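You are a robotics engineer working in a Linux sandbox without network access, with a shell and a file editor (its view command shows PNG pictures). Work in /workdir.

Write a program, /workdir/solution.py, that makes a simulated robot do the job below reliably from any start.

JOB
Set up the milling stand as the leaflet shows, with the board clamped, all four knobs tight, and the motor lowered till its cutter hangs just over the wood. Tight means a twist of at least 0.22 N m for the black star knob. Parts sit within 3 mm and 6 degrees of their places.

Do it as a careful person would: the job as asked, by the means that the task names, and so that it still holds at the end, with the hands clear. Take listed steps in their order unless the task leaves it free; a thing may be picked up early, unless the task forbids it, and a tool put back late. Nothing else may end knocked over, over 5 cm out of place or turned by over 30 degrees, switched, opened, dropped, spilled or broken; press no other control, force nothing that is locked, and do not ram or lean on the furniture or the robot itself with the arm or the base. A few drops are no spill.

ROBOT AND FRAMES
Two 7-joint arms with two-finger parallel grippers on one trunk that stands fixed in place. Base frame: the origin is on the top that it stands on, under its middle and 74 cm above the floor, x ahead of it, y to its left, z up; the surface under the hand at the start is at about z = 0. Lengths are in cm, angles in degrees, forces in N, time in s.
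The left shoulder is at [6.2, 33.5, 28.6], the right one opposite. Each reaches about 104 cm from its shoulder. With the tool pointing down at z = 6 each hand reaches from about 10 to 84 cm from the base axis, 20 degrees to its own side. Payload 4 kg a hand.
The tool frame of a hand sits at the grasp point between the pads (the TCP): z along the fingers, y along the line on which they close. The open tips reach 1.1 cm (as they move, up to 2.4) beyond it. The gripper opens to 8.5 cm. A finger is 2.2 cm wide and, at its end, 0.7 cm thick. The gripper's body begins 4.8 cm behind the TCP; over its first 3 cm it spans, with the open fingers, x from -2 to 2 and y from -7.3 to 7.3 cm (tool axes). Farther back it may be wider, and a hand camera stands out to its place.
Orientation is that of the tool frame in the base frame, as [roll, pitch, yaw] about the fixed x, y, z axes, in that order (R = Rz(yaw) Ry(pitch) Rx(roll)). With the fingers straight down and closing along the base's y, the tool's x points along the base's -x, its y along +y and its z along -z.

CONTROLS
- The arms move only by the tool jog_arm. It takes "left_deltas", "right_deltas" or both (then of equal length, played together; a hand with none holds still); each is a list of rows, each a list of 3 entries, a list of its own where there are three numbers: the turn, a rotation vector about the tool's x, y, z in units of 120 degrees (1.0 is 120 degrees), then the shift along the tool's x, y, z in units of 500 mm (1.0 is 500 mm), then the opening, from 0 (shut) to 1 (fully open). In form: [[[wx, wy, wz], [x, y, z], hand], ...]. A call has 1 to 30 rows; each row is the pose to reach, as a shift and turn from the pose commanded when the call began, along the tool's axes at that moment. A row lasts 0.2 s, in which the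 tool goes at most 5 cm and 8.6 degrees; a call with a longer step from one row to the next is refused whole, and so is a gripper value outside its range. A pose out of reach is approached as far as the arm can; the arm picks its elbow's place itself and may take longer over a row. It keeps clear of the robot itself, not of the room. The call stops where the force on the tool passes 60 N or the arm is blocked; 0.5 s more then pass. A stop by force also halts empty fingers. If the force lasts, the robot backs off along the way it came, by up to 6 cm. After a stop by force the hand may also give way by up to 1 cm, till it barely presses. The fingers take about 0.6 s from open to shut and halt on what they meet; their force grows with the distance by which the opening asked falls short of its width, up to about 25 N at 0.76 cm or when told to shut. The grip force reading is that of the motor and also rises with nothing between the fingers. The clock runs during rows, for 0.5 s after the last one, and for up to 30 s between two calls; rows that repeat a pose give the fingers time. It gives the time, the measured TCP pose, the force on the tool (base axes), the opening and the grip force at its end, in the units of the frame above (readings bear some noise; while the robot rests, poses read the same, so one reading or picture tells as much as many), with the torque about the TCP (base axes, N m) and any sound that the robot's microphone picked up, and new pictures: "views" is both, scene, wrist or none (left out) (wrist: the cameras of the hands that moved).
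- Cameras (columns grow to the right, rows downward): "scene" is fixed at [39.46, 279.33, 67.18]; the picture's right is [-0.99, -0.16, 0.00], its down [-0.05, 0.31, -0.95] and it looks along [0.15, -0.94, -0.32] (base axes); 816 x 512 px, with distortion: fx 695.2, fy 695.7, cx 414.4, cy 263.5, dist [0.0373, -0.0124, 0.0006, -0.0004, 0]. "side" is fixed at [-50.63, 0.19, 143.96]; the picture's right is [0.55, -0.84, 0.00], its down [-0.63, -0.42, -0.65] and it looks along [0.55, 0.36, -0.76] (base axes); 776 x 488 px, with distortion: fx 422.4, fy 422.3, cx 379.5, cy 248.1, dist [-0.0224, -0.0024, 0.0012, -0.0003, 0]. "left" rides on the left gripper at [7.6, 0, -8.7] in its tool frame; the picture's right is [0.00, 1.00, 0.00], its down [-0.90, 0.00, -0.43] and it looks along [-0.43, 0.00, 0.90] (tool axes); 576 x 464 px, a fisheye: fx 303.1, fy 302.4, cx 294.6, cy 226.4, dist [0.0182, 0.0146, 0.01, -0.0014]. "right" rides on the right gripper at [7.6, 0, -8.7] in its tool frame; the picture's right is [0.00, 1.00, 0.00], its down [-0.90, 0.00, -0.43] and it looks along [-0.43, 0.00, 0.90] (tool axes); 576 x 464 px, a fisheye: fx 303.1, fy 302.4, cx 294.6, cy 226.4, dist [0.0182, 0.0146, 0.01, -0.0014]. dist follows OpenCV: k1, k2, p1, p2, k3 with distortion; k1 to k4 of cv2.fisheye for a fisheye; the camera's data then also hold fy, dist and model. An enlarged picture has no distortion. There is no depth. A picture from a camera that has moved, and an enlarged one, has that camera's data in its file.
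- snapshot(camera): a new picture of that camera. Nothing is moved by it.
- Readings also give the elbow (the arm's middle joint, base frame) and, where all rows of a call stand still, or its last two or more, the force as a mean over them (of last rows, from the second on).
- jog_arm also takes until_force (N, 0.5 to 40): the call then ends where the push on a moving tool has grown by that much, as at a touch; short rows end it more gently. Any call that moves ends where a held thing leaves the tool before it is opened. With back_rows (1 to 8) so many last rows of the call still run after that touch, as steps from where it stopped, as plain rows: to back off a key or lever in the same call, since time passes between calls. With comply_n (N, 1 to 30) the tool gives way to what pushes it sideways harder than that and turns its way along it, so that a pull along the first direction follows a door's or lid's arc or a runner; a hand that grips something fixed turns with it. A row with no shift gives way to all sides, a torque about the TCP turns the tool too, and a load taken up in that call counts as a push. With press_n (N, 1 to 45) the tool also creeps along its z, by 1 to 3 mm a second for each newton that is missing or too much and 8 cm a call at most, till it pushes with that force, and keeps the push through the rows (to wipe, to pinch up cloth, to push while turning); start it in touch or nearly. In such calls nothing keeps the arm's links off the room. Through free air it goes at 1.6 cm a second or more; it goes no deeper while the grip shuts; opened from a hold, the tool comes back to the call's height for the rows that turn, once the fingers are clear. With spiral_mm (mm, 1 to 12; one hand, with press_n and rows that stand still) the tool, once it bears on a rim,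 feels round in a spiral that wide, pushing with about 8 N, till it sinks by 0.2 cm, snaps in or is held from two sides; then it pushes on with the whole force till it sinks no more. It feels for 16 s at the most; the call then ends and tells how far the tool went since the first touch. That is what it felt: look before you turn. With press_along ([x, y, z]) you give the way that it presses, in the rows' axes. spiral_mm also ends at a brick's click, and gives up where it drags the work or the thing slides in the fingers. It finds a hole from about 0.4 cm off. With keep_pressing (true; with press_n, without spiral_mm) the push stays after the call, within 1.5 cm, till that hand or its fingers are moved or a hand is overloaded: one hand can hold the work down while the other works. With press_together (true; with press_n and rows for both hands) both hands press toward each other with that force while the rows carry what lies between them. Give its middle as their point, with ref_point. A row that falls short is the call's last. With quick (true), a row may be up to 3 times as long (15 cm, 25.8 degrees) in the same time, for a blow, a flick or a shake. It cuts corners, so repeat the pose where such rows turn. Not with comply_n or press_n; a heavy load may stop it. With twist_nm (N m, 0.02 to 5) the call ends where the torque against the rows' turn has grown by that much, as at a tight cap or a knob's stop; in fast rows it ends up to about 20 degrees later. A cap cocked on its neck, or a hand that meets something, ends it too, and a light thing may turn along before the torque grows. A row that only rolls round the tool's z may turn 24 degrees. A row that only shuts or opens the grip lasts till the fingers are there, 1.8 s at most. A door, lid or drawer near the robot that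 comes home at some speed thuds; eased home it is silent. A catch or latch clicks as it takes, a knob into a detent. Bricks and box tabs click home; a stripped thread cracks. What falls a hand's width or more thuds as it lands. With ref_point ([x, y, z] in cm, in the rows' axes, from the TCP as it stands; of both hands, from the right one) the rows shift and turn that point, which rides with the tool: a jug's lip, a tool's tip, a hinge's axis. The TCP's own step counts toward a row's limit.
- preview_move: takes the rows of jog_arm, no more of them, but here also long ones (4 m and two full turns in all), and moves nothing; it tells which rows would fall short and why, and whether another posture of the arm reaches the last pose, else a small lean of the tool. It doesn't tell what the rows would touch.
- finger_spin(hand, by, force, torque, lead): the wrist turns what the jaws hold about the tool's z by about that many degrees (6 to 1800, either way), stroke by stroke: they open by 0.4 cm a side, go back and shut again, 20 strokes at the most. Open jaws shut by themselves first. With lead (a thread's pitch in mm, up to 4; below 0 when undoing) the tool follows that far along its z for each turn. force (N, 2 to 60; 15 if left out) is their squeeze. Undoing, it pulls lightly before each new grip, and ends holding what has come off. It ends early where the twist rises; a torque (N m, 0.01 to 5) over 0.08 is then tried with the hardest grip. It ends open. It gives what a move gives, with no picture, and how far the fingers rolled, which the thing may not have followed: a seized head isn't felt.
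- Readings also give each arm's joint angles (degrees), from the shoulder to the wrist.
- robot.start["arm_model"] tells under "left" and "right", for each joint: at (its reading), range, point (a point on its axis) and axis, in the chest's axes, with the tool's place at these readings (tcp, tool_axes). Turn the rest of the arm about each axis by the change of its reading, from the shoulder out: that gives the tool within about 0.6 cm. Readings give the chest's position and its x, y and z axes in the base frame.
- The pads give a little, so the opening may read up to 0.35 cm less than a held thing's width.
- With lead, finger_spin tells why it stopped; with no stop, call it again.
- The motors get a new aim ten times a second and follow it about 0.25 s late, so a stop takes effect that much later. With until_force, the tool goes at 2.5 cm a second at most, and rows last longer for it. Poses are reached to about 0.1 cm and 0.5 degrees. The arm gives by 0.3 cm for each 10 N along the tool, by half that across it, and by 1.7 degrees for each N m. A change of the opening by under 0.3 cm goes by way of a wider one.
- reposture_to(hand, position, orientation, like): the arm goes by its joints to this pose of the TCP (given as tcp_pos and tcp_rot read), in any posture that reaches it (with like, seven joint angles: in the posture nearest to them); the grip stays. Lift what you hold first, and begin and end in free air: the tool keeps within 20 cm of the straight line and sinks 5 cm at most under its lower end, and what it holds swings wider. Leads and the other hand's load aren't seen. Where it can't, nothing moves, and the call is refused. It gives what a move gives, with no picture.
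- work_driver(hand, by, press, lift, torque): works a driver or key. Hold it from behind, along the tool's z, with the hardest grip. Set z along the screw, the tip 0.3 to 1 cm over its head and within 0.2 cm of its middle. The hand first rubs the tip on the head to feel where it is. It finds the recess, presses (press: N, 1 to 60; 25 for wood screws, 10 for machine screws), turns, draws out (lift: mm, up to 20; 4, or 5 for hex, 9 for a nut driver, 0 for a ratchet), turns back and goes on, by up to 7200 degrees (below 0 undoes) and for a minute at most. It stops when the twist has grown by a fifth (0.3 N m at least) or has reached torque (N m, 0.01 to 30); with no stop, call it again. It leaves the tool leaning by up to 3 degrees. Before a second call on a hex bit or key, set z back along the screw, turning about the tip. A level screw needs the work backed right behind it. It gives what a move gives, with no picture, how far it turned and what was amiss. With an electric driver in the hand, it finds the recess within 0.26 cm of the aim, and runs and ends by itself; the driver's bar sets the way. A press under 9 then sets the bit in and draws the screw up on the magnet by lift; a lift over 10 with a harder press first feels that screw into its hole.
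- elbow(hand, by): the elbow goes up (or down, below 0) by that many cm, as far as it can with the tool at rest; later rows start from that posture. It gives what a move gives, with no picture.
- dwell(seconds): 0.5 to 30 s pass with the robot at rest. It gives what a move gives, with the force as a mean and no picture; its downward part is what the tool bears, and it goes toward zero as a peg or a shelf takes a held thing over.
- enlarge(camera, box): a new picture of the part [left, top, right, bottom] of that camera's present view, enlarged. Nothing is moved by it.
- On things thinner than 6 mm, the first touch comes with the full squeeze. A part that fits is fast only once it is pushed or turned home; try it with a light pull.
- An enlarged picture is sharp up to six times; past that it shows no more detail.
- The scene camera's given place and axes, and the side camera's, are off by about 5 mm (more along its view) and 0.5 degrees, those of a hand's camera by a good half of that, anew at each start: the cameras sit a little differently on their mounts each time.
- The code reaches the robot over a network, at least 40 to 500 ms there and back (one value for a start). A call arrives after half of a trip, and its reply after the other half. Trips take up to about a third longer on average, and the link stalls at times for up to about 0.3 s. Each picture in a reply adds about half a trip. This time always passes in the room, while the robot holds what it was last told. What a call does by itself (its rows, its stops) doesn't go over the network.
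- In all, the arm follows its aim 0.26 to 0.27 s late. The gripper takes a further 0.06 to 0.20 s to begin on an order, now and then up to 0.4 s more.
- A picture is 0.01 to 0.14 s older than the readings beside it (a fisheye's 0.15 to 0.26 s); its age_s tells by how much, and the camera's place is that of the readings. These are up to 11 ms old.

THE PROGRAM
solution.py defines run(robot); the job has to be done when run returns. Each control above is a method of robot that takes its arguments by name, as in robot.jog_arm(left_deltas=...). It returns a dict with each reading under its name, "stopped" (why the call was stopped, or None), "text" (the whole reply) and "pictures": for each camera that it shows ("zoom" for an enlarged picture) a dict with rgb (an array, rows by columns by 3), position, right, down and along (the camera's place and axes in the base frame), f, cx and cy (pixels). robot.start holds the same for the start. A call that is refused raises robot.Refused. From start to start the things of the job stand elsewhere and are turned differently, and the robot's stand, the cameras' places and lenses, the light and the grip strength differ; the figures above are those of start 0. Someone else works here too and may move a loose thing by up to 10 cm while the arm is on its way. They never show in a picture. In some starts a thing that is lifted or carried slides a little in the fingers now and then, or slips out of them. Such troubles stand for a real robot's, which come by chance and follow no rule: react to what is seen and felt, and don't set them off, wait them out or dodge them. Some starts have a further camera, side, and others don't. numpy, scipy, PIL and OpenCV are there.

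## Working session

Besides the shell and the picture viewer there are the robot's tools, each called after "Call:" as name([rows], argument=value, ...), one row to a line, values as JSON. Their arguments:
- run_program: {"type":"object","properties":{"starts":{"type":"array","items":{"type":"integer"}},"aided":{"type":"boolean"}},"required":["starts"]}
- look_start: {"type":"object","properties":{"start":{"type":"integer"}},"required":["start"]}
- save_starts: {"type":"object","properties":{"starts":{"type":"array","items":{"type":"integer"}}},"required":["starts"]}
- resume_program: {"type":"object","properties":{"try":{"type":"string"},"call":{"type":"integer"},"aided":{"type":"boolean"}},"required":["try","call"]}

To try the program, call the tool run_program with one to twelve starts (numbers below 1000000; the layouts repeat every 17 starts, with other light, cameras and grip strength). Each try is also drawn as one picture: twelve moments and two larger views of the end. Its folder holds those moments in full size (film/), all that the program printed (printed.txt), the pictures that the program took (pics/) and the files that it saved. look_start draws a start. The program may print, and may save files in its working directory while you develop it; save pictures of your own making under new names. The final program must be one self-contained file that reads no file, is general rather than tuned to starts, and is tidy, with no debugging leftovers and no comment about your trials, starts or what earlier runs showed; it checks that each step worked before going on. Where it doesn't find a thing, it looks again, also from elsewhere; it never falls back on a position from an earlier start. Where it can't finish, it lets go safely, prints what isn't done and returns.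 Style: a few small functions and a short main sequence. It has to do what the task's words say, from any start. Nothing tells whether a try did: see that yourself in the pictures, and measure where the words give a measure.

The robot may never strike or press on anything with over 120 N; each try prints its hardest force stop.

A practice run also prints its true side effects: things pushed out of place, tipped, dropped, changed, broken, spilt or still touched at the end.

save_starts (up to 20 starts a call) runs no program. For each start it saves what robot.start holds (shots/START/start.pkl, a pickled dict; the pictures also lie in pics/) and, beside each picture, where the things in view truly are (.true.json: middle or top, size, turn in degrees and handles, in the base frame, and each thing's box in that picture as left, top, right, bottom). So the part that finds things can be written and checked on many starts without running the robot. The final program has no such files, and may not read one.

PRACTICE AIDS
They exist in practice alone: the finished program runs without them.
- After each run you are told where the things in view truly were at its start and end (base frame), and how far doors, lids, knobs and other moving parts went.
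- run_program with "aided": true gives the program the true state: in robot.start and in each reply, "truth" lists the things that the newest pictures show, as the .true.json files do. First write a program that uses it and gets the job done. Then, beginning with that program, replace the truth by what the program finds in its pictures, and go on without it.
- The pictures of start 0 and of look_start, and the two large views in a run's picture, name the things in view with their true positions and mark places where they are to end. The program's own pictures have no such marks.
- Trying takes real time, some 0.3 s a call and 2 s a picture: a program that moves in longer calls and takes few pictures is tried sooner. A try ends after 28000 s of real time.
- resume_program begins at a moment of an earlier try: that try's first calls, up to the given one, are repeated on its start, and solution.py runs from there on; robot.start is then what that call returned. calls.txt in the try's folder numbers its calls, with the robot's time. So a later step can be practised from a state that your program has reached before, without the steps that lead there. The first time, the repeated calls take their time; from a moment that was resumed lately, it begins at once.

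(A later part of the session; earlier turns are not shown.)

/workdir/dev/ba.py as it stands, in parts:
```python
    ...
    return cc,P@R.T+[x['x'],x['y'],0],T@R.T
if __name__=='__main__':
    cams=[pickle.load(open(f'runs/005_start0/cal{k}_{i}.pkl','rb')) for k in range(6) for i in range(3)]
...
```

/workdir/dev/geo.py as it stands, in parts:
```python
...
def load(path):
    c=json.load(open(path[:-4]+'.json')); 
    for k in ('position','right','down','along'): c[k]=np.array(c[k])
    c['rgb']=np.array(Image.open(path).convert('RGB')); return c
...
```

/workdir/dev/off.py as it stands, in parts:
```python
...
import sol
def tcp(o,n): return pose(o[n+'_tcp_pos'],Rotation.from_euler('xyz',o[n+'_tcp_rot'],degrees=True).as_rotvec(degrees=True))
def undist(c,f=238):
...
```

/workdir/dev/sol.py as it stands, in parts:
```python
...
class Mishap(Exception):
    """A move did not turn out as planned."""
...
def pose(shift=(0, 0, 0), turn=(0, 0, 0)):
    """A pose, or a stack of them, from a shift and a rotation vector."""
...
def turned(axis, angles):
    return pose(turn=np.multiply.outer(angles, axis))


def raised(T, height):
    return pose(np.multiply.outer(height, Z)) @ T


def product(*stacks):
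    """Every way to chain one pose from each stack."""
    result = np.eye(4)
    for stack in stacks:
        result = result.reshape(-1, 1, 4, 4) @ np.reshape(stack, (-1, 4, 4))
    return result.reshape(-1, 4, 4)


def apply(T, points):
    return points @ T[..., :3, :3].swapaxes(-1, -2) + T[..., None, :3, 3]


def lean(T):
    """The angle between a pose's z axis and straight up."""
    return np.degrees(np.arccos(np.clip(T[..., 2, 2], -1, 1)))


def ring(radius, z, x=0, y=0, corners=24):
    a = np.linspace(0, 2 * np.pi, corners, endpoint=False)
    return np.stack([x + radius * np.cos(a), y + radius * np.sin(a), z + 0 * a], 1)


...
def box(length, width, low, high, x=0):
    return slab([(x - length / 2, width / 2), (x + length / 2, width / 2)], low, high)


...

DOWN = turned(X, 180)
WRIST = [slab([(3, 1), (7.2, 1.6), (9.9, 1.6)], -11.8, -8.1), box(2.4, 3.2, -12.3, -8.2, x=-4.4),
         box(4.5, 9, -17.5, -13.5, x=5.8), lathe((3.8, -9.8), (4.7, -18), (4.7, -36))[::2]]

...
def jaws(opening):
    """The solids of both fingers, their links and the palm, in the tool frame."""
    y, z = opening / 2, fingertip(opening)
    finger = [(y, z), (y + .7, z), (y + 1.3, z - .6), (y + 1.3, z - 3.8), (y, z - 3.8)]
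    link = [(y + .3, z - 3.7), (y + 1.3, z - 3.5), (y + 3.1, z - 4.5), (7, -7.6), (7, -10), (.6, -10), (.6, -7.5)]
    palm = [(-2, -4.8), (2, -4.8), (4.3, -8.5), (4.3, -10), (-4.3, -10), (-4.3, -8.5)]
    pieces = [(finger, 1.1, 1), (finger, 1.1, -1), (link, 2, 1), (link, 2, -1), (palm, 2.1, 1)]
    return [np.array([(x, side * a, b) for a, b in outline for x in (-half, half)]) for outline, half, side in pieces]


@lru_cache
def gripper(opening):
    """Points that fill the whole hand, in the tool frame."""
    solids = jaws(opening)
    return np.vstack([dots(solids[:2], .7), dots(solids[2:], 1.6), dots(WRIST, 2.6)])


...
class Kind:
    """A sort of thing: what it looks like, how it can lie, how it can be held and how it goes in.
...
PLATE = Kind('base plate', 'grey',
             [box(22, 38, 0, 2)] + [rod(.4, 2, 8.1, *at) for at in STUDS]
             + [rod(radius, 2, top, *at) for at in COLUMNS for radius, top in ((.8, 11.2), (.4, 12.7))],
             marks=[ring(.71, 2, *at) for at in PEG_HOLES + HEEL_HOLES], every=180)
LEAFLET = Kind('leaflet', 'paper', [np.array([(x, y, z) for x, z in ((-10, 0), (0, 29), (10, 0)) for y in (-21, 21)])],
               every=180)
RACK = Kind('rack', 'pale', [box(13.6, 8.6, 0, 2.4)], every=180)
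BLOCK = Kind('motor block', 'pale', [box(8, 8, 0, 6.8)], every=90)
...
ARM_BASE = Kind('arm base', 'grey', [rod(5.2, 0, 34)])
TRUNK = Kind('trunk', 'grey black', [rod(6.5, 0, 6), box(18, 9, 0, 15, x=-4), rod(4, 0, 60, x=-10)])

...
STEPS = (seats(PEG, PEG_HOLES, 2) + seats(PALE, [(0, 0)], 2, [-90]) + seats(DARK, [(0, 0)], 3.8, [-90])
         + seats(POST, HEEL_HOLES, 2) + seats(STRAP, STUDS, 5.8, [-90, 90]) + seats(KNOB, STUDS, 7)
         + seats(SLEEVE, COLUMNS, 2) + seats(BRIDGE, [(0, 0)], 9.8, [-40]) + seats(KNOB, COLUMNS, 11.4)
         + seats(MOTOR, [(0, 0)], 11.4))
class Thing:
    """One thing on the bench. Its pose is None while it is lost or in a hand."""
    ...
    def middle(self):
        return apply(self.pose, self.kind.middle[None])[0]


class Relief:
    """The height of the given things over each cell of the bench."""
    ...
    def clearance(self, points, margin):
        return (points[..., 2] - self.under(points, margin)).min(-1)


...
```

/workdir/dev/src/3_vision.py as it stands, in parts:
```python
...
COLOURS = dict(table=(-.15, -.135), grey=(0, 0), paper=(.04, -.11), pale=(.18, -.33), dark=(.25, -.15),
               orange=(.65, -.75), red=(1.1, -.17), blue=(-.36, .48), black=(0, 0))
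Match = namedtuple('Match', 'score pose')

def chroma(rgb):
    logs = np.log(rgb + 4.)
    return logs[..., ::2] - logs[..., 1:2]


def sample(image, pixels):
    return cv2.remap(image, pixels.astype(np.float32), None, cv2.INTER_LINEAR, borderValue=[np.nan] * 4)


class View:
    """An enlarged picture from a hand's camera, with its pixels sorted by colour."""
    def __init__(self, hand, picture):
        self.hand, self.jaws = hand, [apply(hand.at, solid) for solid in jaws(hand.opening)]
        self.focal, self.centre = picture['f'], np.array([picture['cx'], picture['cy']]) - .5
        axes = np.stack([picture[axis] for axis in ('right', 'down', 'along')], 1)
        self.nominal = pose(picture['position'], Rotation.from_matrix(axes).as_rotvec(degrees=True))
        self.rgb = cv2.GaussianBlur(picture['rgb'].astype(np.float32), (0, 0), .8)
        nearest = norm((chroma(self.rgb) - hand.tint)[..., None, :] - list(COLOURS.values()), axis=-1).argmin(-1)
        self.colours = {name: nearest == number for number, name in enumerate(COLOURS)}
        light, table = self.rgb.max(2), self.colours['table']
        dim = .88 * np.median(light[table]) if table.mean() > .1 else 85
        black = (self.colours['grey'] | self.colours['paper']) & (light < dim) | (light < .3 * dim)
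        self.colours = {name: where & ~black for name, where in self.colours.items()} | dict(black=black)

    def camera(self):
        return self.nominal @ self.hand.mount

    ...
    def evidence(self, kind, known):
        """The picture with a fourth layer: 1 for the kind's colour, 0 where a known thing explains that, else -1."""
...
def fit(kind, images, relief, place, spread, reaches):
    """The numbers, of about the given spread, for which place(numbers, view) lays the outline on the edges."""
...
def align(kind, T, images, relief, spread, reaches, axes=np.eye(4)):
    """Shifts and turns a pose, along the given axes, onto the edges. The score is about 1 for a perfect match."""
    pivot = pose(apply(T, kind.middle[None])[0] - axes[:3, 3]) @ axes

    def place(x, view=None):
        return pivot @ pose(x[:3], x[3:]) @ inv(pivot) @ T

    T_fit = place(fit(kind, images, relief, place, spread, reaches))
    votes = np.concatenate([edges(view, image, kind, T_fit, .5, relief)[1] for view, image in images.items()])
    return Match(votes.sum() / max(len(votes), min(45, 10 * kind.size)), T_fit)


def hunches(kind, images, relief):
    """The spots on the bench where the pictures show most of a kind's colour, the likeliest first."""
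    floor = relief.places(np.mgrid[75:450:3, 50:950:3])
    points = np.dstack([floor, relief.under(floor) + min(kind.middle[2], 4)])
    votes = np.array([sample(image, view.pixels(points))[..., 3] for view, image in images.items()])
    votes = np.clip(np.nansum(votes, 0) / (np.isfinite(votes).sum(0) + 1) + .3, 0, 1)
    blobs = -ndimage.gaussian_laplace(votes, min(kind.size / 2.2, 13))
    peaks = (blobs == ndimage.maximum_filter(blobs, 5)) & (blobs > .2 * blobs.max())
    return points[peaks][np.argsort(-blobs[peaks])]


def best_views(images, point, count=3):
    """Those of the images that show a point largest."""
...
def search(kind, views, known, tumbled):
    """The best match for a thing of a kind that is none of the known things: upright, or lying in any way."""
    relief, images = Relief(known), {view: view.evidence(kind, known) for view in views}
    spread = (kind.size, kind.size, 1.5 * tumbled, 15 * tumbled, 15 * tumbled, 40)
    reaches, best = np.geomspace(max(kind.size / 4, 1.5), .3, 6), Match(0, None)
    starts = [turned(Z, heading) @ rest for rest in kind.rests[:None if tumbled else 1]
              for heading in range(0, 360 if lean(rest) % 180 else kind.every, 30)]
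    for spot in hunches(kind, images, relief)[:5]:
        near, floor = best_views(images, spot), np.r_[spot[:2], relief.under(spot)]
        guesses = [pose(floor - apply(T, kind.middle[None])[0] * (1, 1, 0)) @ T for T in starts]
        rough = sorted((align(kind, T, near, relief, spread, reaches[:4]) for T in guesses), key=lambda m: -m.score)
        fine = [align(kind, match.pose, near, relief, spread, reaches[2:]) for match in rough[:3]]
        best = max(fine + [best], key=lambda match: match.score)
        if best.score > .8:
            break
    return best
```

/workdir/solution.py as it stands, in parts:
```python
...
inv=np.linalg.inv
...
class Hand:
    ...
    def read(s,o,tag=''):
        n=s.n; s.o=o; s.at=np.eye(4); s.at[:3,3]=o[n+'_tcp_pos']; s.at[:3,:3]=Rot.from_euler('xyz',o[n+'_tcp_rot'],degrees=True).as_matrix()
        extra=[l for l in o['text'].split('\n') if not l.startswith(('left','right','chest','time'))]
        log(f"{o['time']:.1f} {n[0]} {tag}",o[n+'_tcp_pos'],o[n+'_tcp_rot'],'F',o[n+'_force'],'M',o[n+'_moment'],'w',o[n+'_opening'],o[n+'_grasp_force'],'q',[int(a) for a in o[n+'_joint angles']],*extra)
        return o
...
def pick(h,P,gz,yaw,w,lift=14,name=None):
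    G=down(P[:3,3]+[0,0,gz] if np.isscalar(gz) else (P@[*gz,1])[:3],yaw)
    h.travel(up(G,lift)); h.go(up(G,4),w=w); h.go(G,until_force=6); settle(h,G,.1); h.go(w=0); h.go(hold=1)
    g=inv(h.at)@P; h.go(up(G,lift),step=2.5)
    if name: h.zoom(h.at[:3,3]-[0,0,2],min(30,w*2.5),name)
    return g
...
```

View /workdir/pics/a.jpg

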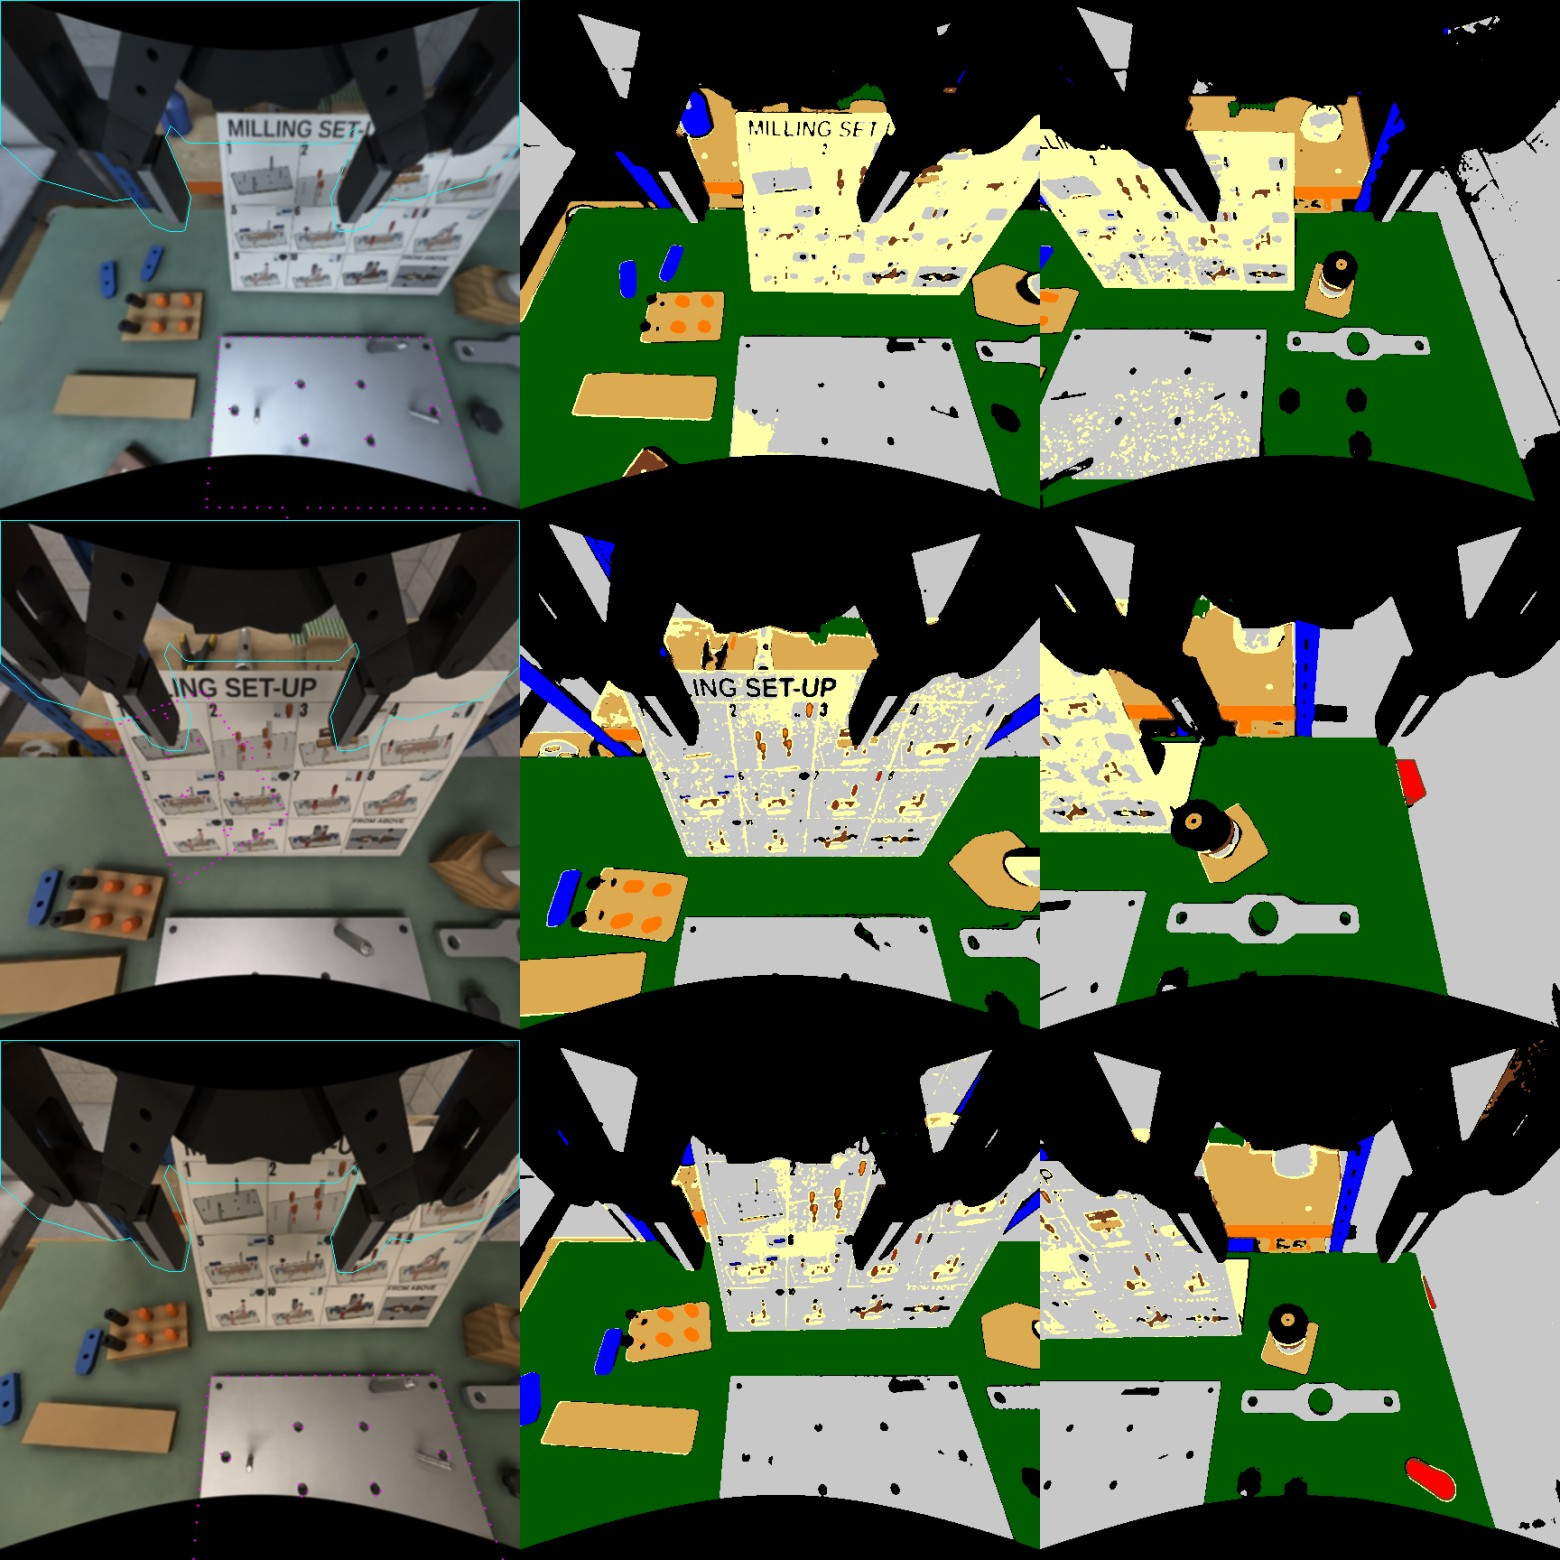

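```bash
cd /workdir/dev/src; python3 - <<'EOF'
import re
s=open('1_geometry.py').read()
s=s.replace("""    palm = [(-2, -4.8), (2, -4.8), (4.3, -8.5), (4.3, -10), (-4.3, -10), (-4.3, -8.5)]
    pieces = [(finger, 1.1, 1), (finger, 1.1, -1), (link, 2, 1), (link, 2, -1), (palm, 2.1, 1)]
    return [np.array([(x, side * a, b) for a, b in outline for x in (-half, half)]) for outline, half, side in pieces]
""","""    return [np.array([(x, side * a, b) for a, b in outline for x in (-half, half)])
            for outline, half in ((finger, 1.1), (link, 2)) for side in (1, -1)] + [PALM]
""")
s=s.replace("DOWN = turned(X, 180)\n","DOWN = turned(X, 180)\nPALM = np.vstack([box(1.8, 4, -5.6, -4.8), box(4.2, 4.6, -8.5, -5.6), box(4.2, 8.6, -10, -8.5)])\n")
open('1_geometry.py','w').write(s)
s=open('2_parts.py').read()
s=s.replace("'leaflet', 'paper'","'leaflet', 'grey'")
s=s.replace("""TRUNK = Kind""","""SHELF = Kind('shelf', '', [box(18, 190, 0, 90)])
UNSEEN = Kind('what is not yet seen', '', [box(30, 190, 0, 31, x=62), box(80, 190, 0, 17, x=40)])
TRUNK = Kind""")
open('2_parts.py','w').write(s)
s=open('3_vision.py').read()
s=s.replace("""        black = (self.colours['grey'] | self.colours['paper']) & (light < dim) | (light < .3 * dim)
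""","""        self.colours['grey'] |= self.colours['paper']
        black = self.colours['grey'] & (light < dim) | (light < .3 * dim)
""").replace(", black=(0, 0))",")").replace("namedtuple('Match', 'score pose')","namedtuple('Match', 'score shown pose')")
s=s.replace("""    return Match(votes.sum() / max(len(votes), min(45, 10 * kind.size)), T_fit)""","""    needed = min(45, 10 * kind.size)
    return Match(votes.sum() / max(len(votes), needed), len(votes) >= needed, T_fit)""").replace("Match(0, None)","Match(0, False, None)")
s=s.replace("""def sample(image""","""def light_tint(rgb):
    \"\"\"The colour cast of a camera, from the green of the table.\"\"\"
    colours = chroma(cv2.GaussianBlur(rgb, (0, 0), 2))
    return np.median(colours[(colours.sum(-1) < -.17) & (colours[..., 0] < -.04)], 0) - COLOURS['table']


def camera_pose(picture):
    axes = np.stack([picture[axis] for axis in ('right', 'down', 'along')], 1)
    return pose(picture['position'], Rotation.from_matrix(axes).as_rotvec(degrees=True))


def sample(image""")
s=s.replace("""        axes = np.stack([picture[axis] for axis in ('right', 'down', 'along')], 1)
        self.nominal = pose(picture['position'], Rotation.from_matrix(axes).as_rotvec(degrees=True))
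""","""        self.nominal = camera_pose(picture)
""")
open('3_vision.py','w').write(s)
EOF
cat > 4_hand.py <<'EOF'
# ---------------------------------------------------------------- the arms

UPPER_ARM, FOREARM, HAND_LENGTH = 42.08, 31.43, 31
JOINT_LOW, JOINT_HIGH = np.array([(-150, -115, -1, 24, -90, -110, -162), (150, 115, 1, 143, 90, 110, 162)])
PARKED = np.array([75, 0, 0, 95, 0, 85, 0])


class Hand:
    """One arm with its gripper and camera. at: where the tool is.  aim: where it was last told to be."""

    def __init__(self, robot, name, side):
        self.robot, self.name, self.side = robot, name, side
        self.shoulder, self.signs = np.array([6, 33 * side, 28.6]), np.array([-side, 1, side, 1, side, 1, side])
        self.part, self.hold, self.width, self.asked, self.parked = None, None, 0, 8.5, False
        self.read(robot.start)
        self.aim, self.lens = self.at, robot.start['pictures'][name]
        self.camera, self.mount = inv(self.at) @ camera_pose(self.lens), np.eye(4)
        self.tint, self.offset = light_tint(self.lens['rgb']), np.eye(4)

    def joints(self, T):
        """The joint angles, elbow up, that put the tool at T."""
        x, y, z = np.moveaxis(T[..., :3, 3] - HAND_LENGTH * T[..., :3, 2] - self.shoulder, -1, 0)
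        elbow = np.arccos(np.clip((x * x + y * y + z * z - UPPER_ARM ** 2 - FOREARM ** 2) / (2 * UPPER_ARM * FOREARM), -1, 1))
        lift = np.arctan2(np.hypot(x, y), z) - np.arctan2(FOREARM * np.sin(elbow), UPPER_ARM + FOREARM * np.cos(elbow))
        swing, lift, elbow = np.degrees([np.arctan2(y, x), lift, elbow])
        R = turned(Y, -lift - elbow) @ turned(Z, -swing) @ T @ turned(Z, 180)
        twist = np.degrees(np.arctan(R[..., 1, 2] / (R[..., 0, 2] + 1e-9)))
        R = turned(Z, -twist) @ R
        bend, roll = np.degrees([np.arctan2(R[..., 0, 2], R[..., 2, 2]), np.arctan2(R[..., 1, 0], R[..., 1, 1])])
        return np.stack([swing, lift, 0 * lift, elbow, twist, bend, roll], -1)

    def tool_at(self, joints):
        T = pose(self.shoulder)
        for axis, length, angle in zip((Z, Y, Z, Y, Z, Y, Z), (0, UPPER_ARM, 0, FOREARM, 0, HAND_LENGTH, 0), joints.T):
            T = T @ turned(axis, angle) @ pose(length * Z)
        return T @ turned(Z, 180)

    def strain(self, T):
        """How awkward a tool pose is for this arm; infinite if it cannot take it."""
        q = self.joints(T)
        cost = (q[..., 4] / 70) ** 2 + (q[..., 6] / 160) ** 2 + ((q[..., 3] - 90) / 55) ** 4
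        return np.where(((q > JOINT_LOW) & (q < JOINT_HIGH)).all(-1), cost, np.inf)

    def within_reach(self, T):
        """T, drawn in toward the shoulder if it is too far."""
        wrist = T[:3, 3] - HAND_LENGTH * T[:3, 2] - self.shoulder
        return pose(wrist * (1, 1, 0) * min(0, np.sqrt(max(72.3 ** 2 - wrist[2] ** 2, 1)) / norm(wrist[:2]) - 1)) @ T

    def read(self, reply):
        turn = Rotation.from_euler('xyz', reply[self.name + '_tcp_rot'], degrees=True).as_rotvec(degrees=True)
        self.at, self.opening = pose(reply[self.name + '_tcp_pos'], turn), reply[self.name + '_opening']
        if self.part and self.opening < self.width - .7:
            name, self.part, self.aim = self.part.kind.name, None, self.at
            raise Mishap(f'the {name} slipped out of the fingers')

    def move(self, T=None, opening=None, rest=0, **options):
        """Goes in a straight line; tells whether something stopped the tool on its way."""
        T, self.asked = self.aim if T is None else T, self.asked if opening is None else opening
        change = inv(self.aim) @ T
        shift, turn = change[:3, 3], Rotation.from_matrix(change[:3, :3]).as_rotvec(degrees=True)
        count = int(max(norm(shift) / 3, norm(turn) / 6)) + 1
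        rows = [[list(turn * part / 120), list(shift * part / 50), self.asked / 8.5]
                for part in np.minimum(np.arange(1, count + rest + 1) / count, 1)]
        reply = self.robot.jog_arm(**{self.name + '_deltas': rows}, views='none', **options)
        self.read(reply)
        if 'press_n' in options or reply['stopped'] and 'until_force' not in options:
            self.aim = self.at
        elif reply['stopped']:
            part = np.clip((inv(self.aim) @ self.at)[:3, 3] @ shift / (shift @ shift), 0, 1)
            self.aim = self.aim @ pose(shift * part, turn * part)
        else:
            self.aim = T
        return bool(reply['stopped'])

    def travel(self, T, relief):
        """Rises just enough for the hand and its load to clear everything, swings across and comes down to T."""
        points = gripper(round(self.opening))
        if self.part:
            points = np.vstack([points, apply(self.hold, self.part.kind.points())])
        for height in np.arange(min(self.aim[2, 3], T[2, 3]), 55):
            start, end = (self.within_reach(raised(P, max(height - P[2, 3], 0))) for P in (self.aim, T))
            path = self.tool_at(np.linspace(self.joints(start), self.joints(end), 50))
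            if relief.clearance(apply(path, points), 1.2).min() > 1.5:
                break
        else:
            raise Mishap('there is no free way')
        self.parked = False
        if not np.allclose(start, self.aim) and self.move(start):
            raise Mishap('the arm was stopped')
        reply = self.robot.reposture_to(hand=self.name, position=list(end[:3, 3]), like=list(self.joints(end) * self.signs),
                                        orientation=list(Rotation.from_matrix(end[:3, :3]).as_euler('xyz', degrees=True)))
        self.read(reply)
        self.aim = self.at if reply['stopped'] else end
        if reply['stopped'] or not np.allclose(end, T) and self.move(T):
            raise Mishap('the arm was stopped')

    def park(self, relief):
        if not self.parked:
            self.travel(self.tool_at(PARKED * (self.side, 1, 1, 1, 1, 1, 1)), relief)
            self.parked = True

    def look(self, point=None, size=0):
        """A view of a ball of the given size round a point, or else the widest view."""
        centre, half = np.array([self.lens['cx'], self.lens['cy']]), 232
        if point is not None:
            ray = apply(inv(self.at @ self.camera), point[None])[0]
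            centre += self.lens['f'] * np.arctan2(norm(ray[:2]), ray[2]) * ray[:2] / norm(ray[:2])
            half = int(np.clip(self.lens['f'] * np.arctan(size / 2 / norm(ray)), 48, half))
        x, y = np.clip(centre, half, np.array(self.lens['rgb'].shape[1::-1]) - half).astype(int).tolist()
        reply = self.robot.enlarge(camera=self.name, box=[x - half, y - half, x + half, y + half])
        return View(self, reply['pictures']['zoom'])


EOF
cat > 5_bench.py <<'EOF'
# ---------------------------------------------------------------- knowing the bench

class Bench:
    """The two hands and all that is known of the things in front of them."""

    def __init__(self, robot):
        self.robot, self.hands = robot, [Hand(robot, 'left', 1), Hand(robot, 'right', -1)]
        self.plate, self.unseen = Thing(PLATE, fixed=True), Thing(UNSEEN, np.eye(4), True)
        self.things = [Thing(ARM_BASE, pose(hand.shoulder * (1, 1, 0)), True) for hand in self.hands]
        self.things += [Thing(TRUNK, np.eye(4), True), Thing(SHELF, pose(80 * X), True), self.unseen, self.plate]
        self.things += [Thing(kind) for kind in [LEAFLET, BLOCK, RACK] + [kind for kind, _ in STEPS]]

    def known(self, but=None):
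        return [thing for thing in self.things if thing.pose is not None and thing is not but]

    def visible(self, but=None):
        return [thing for thing in self.known(but) if thing.kind.colours]

    def bring(self, hand, T):
        """Takes a hand to T, with the other one out of its way."""
        relief = Relief(self.known())
        self.hands[hand is self.hands[0]].park(relief)
        hand.travel(T, relief)

    def view_of(self, spot, height, heading, hands, size=60):
        """Looks at a spot from a height, with the wrist turned by about heading."""
        relief = Relief(self.known())
        aside = np.vstack([np.zeros(3), ring(5, 0, corners=8), ring(10, 0, corners=8), 5 * Z, 10 * Z])
        tools = product(pose(np.r_[spot[:2], height] + aside), turned(Z, np.arange(0, 360, 20)), pose(-3 * X), DOWN)
        clear = relief.clearance(apply(tools, gripper(8)), 1.2) > 2.5
        costs = np.array([np.where(clear, hand.strain(tools) + ((hand.joints(tools)[:, 6] - heading) / 25) ** 2, np.inf)
                          for hand in hands]) + np.repeat(norm(aside, axis=1), 18) / 2
        if np.isinf(costs.min()):
            raise Mishap('a place cannot be seen')
        which, best = np.unravel_index(costs.argmin(), costs.shape)
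        self.bring(hands[which], tools[best])
        return hands[which].look(np.r_[spot[:2], 2], size)


def find_plate(bench):
    views = []
    for y in (5, 25, -20):
        views.append(bench.view_of((30, y), 30, 0, bench.hands[:1]))
        match = search(PLATE, views, bench.visible(), False)
        if match.score > .45:
            bench.plate.pose = match.pose if match.pose[0, 0] > 0 else match.pose @ turned(Z, 180)
            return
    raise Mishap('the base plate is not to be seen')


def calibrate(bench, hand):
    """Finds how a hand's camera sits on its mount, and where this hand sees the plate."""
    views = [bench.view_of(bench.plate.middle(), height, heading, [hand], 50)
             for height, heading in ((29, -85), (21, 0), (25, 85))]
    images = {view: view.evidence(PLATE, []) for view in views}

    def plate(x):
        return bench.plate.pose @ pose((x[0], x[1], 0), x[2] * Z)

    def as_seen(x, view):
        return view.nominal @ inv(pose(x[3:6], x[6:])) @ inv(view.nominal) @ plate(x)

    x = fit(PLATE, images, Relief([]), as_seen, (3, 3, 5, 1, 1, 1, 1.5, 1.5, 1.5), np.geomspace(2.5, .3, 8))
    hand.mount, hand.offset = pose(x[3:6], x[6:]), plate(x) @ inv(bench.plate.pose)
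    return views


def check(bench, thing, views):
    """How well the views show a thing where it is thought to be, give or take a little."""
    known = bench.visible(thing)
    images = best_views({view: view.evidence(thing.kind, known) for view in views}, thing.middle())
    return align(thing.kind, thing.pose, images, Relief(known), (1, 1, 0, 0, 0, 8), (1.2, .8, .5, .3, .2))


def take_stock(bench, views, tumbled):
    """Updates the places of the loose things, and looks for those that are missing."""
    for thing in [thing for thing in bench.things if not thing.fixed]:
        if thing.pose is not None:
            match = check(bench, thing, views)
            thing.pose = thing.pose if not match.shown else match.pose if match.score > .5 else None
    for thing in [thing for thing in bench.things if thing.pose is None]:
        match = search(thing.kind, views, bench.visible(), tumbled)
        thing.pose = match.pose if match.score > .5 else None


def survey(bench):
    find_plate(bench)
    views = []
    for hand in bench.hands:
        views += calibrate(bench, hand)
        side = bench.plate.pose[1, 3] + 36 * hand.side
        views += [bench.view_of((x, side), 27, 0, [hand]) for x in (42, 22)]
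    bench.views = views


EOF
cat > 9_main.py <<'EOF'
def run(robot):
    bench = Bench(robot)
    survey(bench)
EOF
cat > ../hook.py <<'EOF'


# ================= development hook
import pickle, time, traceback
LOG = open('log.txt', 'w')
def log(*a): print(*a, file=LOG, flush=True)
STATE = dict(bench=None, n=0, truth=None, time=0)
def hd(T): return round(float(np.degrees(np.arctan2(T[1, 0], T[0, 0]))), 1)
def show(T): return 'None' if T is None else f'{T[:3, 3].round(2).tolist()} hd {hd(T)} lean {lean(T):.1f}'
class Spy:
    def __init__(s, r): s.r, s.start, s.Refused = r, r.start, r.Refused
    def __getattr__(s, name):
        def call(**kw):
            STATE['n'] += 1
            try: o = getattr(s.r, name)(**kw)
            except s.r.Refused as e:
                log(STATE['n'], name, 'REFUSED', e, {k: np.round(v, 1).tolist() for k, v in kw.items() if k in ('position', 'like', 'orientation')}); raise
            if 'truth' in o: STATE['truth'] = o['truth']
            n = kw.get('hand') or ('left' if 'left_deltas' in kw else 'right')
            if 'time' in o and name != 'enlarge':
                STATE['time'] = o['time']
                extra = [l for l in o['text'].split('\n') if not l.startswith(('left', 'right', 'chest', 'time'))]
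                opts = {k: v for k, v in kw.items() if k not in ('hand', 'views', 'position', 'orientation', 'like', 'left_deltas', 'right_deltas')}
                log(STATE['n'], f"{o['time']:.0f}s", n[0], name[:3], opts or '', o[n + '_tcp_pos'], o[n + '_tcp_rot'], 'F', o[n + '_force'], 'M', o[n + '_moment'], 'w', o[n + '_opening'], [int(a) for a in o[n + '_joint angles']], *[e[:230] for e in extra])
            return o
        return call
_view = View.__init__
def _init(self, hand, picture):
    _view(self, hand, picture)
    b = STATE['bench']; self.number = STATE['n']
    d = dict(picture, rgb=cv2.imencode('.png', picture['rgb'])[1], at=hand.at, opening=hand.opening, tint=hand.tint, mount=hand.mount, offset=hand.offset, hand=hand.name, truth=STATE['truth'],
             hold=hand.hold if hand.part else None, held=hand.part.kind.name if hand.part else None, things=[(t.kind.name, t.pose, t.fixed) for t in b.things])
    pickle.dump(d, open(f'v{self.number:03d}.pkl', 'wb')); log(self.number, 'view', hand.name, 'f', picture['f'])
View.__init__ = _init
_bench = Bench.__init__
def _binit(self, robot): STATE['bench'] = self; _bench(self, robot)
Bench.__init__ = _binit
_mis = Mishap.__init__
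Mishap.__init__ = lambda self, *a: (log('!! MISHAP', *a), _mis(self, *a))[1]
def _wrap(name, fmt):
    if name not in globals(): return
    f = globals()[name]
    def g(*a, **k):
        t = time.time(); r = f(*a, **k); log('#', name, fmt(r, *a), f'({time.time() - t:.1f}s)'); return r
    globals()[name] = g
def near_truth(kind, T):
    if T is None or not STATE['truth']: return ''
    m = apply(T, kind.middle[None])[0]
    c = [t for t in STATE['truth'] if t['name'].endswith(kind.name)]
    if not c: return ''
    t = min(c, key=lambda t: norm(t['centre'] - m))
    return f"err {(m - t['centre']).round(2).tolist()} true yaw {t['yaw']} tilt {t['tilt']}" if norm(t['centre'] - m) < 3 else ''
_wrap('search', lambda r, kind, *a: f'{kind.name} {r.score:.2f} {show(r.pose)} {near_truth(kind, r.pose)}')
_wrap('check', lambda r, b, t, *a: f'{t.kind.name} {r.score:.2f} {r.shown} {show(r.pose)} moved {(r.pose - t.pose)[:2, 3].round(2)} {near_truth(t.kind, r.pose)}')
_wrap('calibrate', lambda r, b, h: f'{h.name} {show(h.offset @ b.plate.pose)} mount {h.mount[:3, 3].round(2)} {Rotation.from_matrix(h.mount[:3, :3]).as_rotvec(degrees=True).round(2)}')
_run = run
def run(robot):
    t = time.time()
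    try: _run(Spy(robot))
    except Exception: log(traceback.format_exc()); print(traceback.format_exc()[-400:])
    print('wall', round(time.time() - t), 'cpu', round(time.process_time()))
EOF
cat > ../build.sh <<'EOF'
#!/bin/bash
cd /workdir/dev; cat src/*.py > sol.py
if [ "$1" = clean ]; then cp sol.py ../solution.py; else cat sol.py hook.py $1 > ../solution.py; fi
python3 -m pyflakes sol.py 2>/dev/null; python3 -c "import ast;ast.parse(open('/workdir/solution.py').read())"; wc -l sol.py
EOF
chmod +x ../build.sh; ../build.sh; cd ..; cat > t2.py <<'EOF'
from off import *
class Mock:
    class Refused(Exception): pass
    def __init__(s,n):
        s.start=pickle.load(open(f'/workdir/shots/{n}/start.pkl','rb')); s.o=dict(s.start,stopped=None); s.n=0
    def put(s,h,T):
        s.o[h+'_tcp_pos']=list(T[:3,3]); s.o[h+'_tcp_rot']=list(Rotation.from_matrix(T[:3,:3]).as_euler('xyz',degrees=True)); return dict(s.o)
    def reposture_to(s,hand,position,orientation,like):
        print('  rep',hand,np.round(position,1),np.round(like)); return s.put(hand,pose(position,Rotation.from_euler('xyz',orientation,degrees=True).as_rotvec(degrees=True)))
    def jog_arm(s,views,**kw):
        h='left' if 'left_deltas' in kw else 'right'; r=kw[h+'_deltas'][-1]; T=tcp(s.o,h)@pose(np.array(r[1])*50,np.array(r[0])*120); print('  jog',h,T[:3,3].round(1)); return s.put(h,T)
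if __name__=='__main__':
    Hand.look=lambda *a:None
    for n,y in((0,20),(3,-20)):
        b=Bench(Mock(n)); h=b.hands[0]
        for h in b.hands: print((h.tool_at(np.array(b.robot.start[h.name+'_joint angles'])*h.signs)-h.at)[:3].round(2).ravel())
        b.view_of((30,5),30,0,b.hands[:1]); b.plate.pose=pose((30.5,y,0))
        for h in b.hands:
            for height, heading in ((29, -85), (21, 0), (25, 85)): b.view_of(b.plate.middle(), height, heading, [h], 50)
            for x in (42,22): b.view_of((x,y+36*h.side),27,0,[h])
EOF
time python3 t2.py
```

```text
680 sol.py
[ 0.    0.    0.   -0.79  0.   -0.    0.    0.11 -0.    0.    0.    0.27]
[ 0.   -0.    0.    0.11 -0.   -0.    0.   -0.04 -0.    0.    0.   -0.02]
  rep right [ 14.1 -63.2  36.9] [-75.  -0.   0.  95.  -0.  85.   0.]
  rep left [27.7  6.9 33. ] [ 50.   4.   0.  98.  -0.  78. -10.]
  jog left [27.7  6.9 30. ]
  rep left [28.2 18.1 29. ] [ 34.  -4.  -0. 114.  -0.  70. -74.]
  rep left [27.7 21.  21. ] [ 29.  -1.  -0. 127.  -0.  54.  -9.]
  rep left [31. 23. 25.] [ 22.  -1.  -0. 119.  -0.  62.  78.]
  jog left [31. 23. 29.]
  rep left [39.7 54.1 29. ] [-32.  13.   0.  94.  -0.  72.  -8.]
  jog left [39.7 54.1 27. ]
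  jog left [39.7 54.1 29. ]
  rep left [20.5 53.4 29. ] [-55.  -6.  -0. 116.  -0.  71.  -5.]
  jog left [20.5 53.4 27. ]
  rep left [14.1 63.2 36.9] [-75.  -0.  -0.  95.  -0.  85.  -0.]
  rep right [32.8 18.1 33. ] [62. 39. -0. 46.  0. 95. 78.]
  jog right [32.8 18.1 29. ]
  rep right [29.  17.4 21. ] [65. 37. -0. 71.  0. 71. -5.]
  rep right [27.7 21.  25. ] [ 68.  40.  -0.  59.   0.  81. -88.]
  rep right [ 39.2 -17.   27. ] [ 26.  11.  -0. 102.   0.  68.  -6.]
  rep right [ 19.7 -17.9  27. ] [ 48. -12.   0. 124.   0.  68.  -8.]
[-0.    0.    0.    0.11  0.    0.   -0.    0.08 -0.   -0.    0.   -0.04]
[ 0.    0.   -0.   -1.43  0.   -0.    0.    0.    0.    0.    0.    0.31]
  rep right [ 14.1 -63.2  36.9] [-75.  -0.   0.  95.  -0.  85.   0.]
  rep left [27.7  6.9 30. ] [ 50.   5.   0. 102.  -0.  72. -10.]
  rep left [ 27.7 -21.   29. ] [ 68.  40.   0.  52.  -0.  88. -88.]
  rep left [ 29.  -17.4  21. ] [65. 37.  0. 71. -0. 71. -5.]
  rep left [ 32.8 -18.1  25. ] [62. 39.  0. 60. -0. 81. 78.]
  jog left [ 32.8 -18.1  33. ]
  rep left [39.2 17.  33. ] [26.  8.  0. 93. -0. 79. -6.]
  jog left [39.2 17.  27. ]
  rep left [19.7 17.9 27. ] [ 48. -12.  -0. 124.  -0.  68.  -8.]
  rep left [14.1 63.2 36.9] [-75.  -0.  -0.  95.  -0.  85.  -0.]
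  rep right [ 31. -23.  29.] [ 22.  -4.   0. 113.   0.  70.  78.]
  rep right [ 27.7 -21.   21. ] [ 29.  -1.   0. 127.   0.  54.  -9.]
  rep right [ 28.2 -18.1  25. ] [ 34.  -1.   0. 119.   0.  62. -74.]
  jog right [ 28.2 -18.1  30. ]
  rep right [ 39.7 -54.1  30. ] [-32.  13.  -0.  93.   0.  74.  -8.]
  jog right [ 39.7 -54.1  27. ]
  jog right [ 39.7 -54.1  29. ]
  rep right [ 20.5 -53.4  29. ] [-55.  -6.   0. 116.   0.  71.  -5.]
  jog right [ 20.5 -53.4  27. ]
real	0m8.412s
user	0m6.778s
sys	0m1.370s
```

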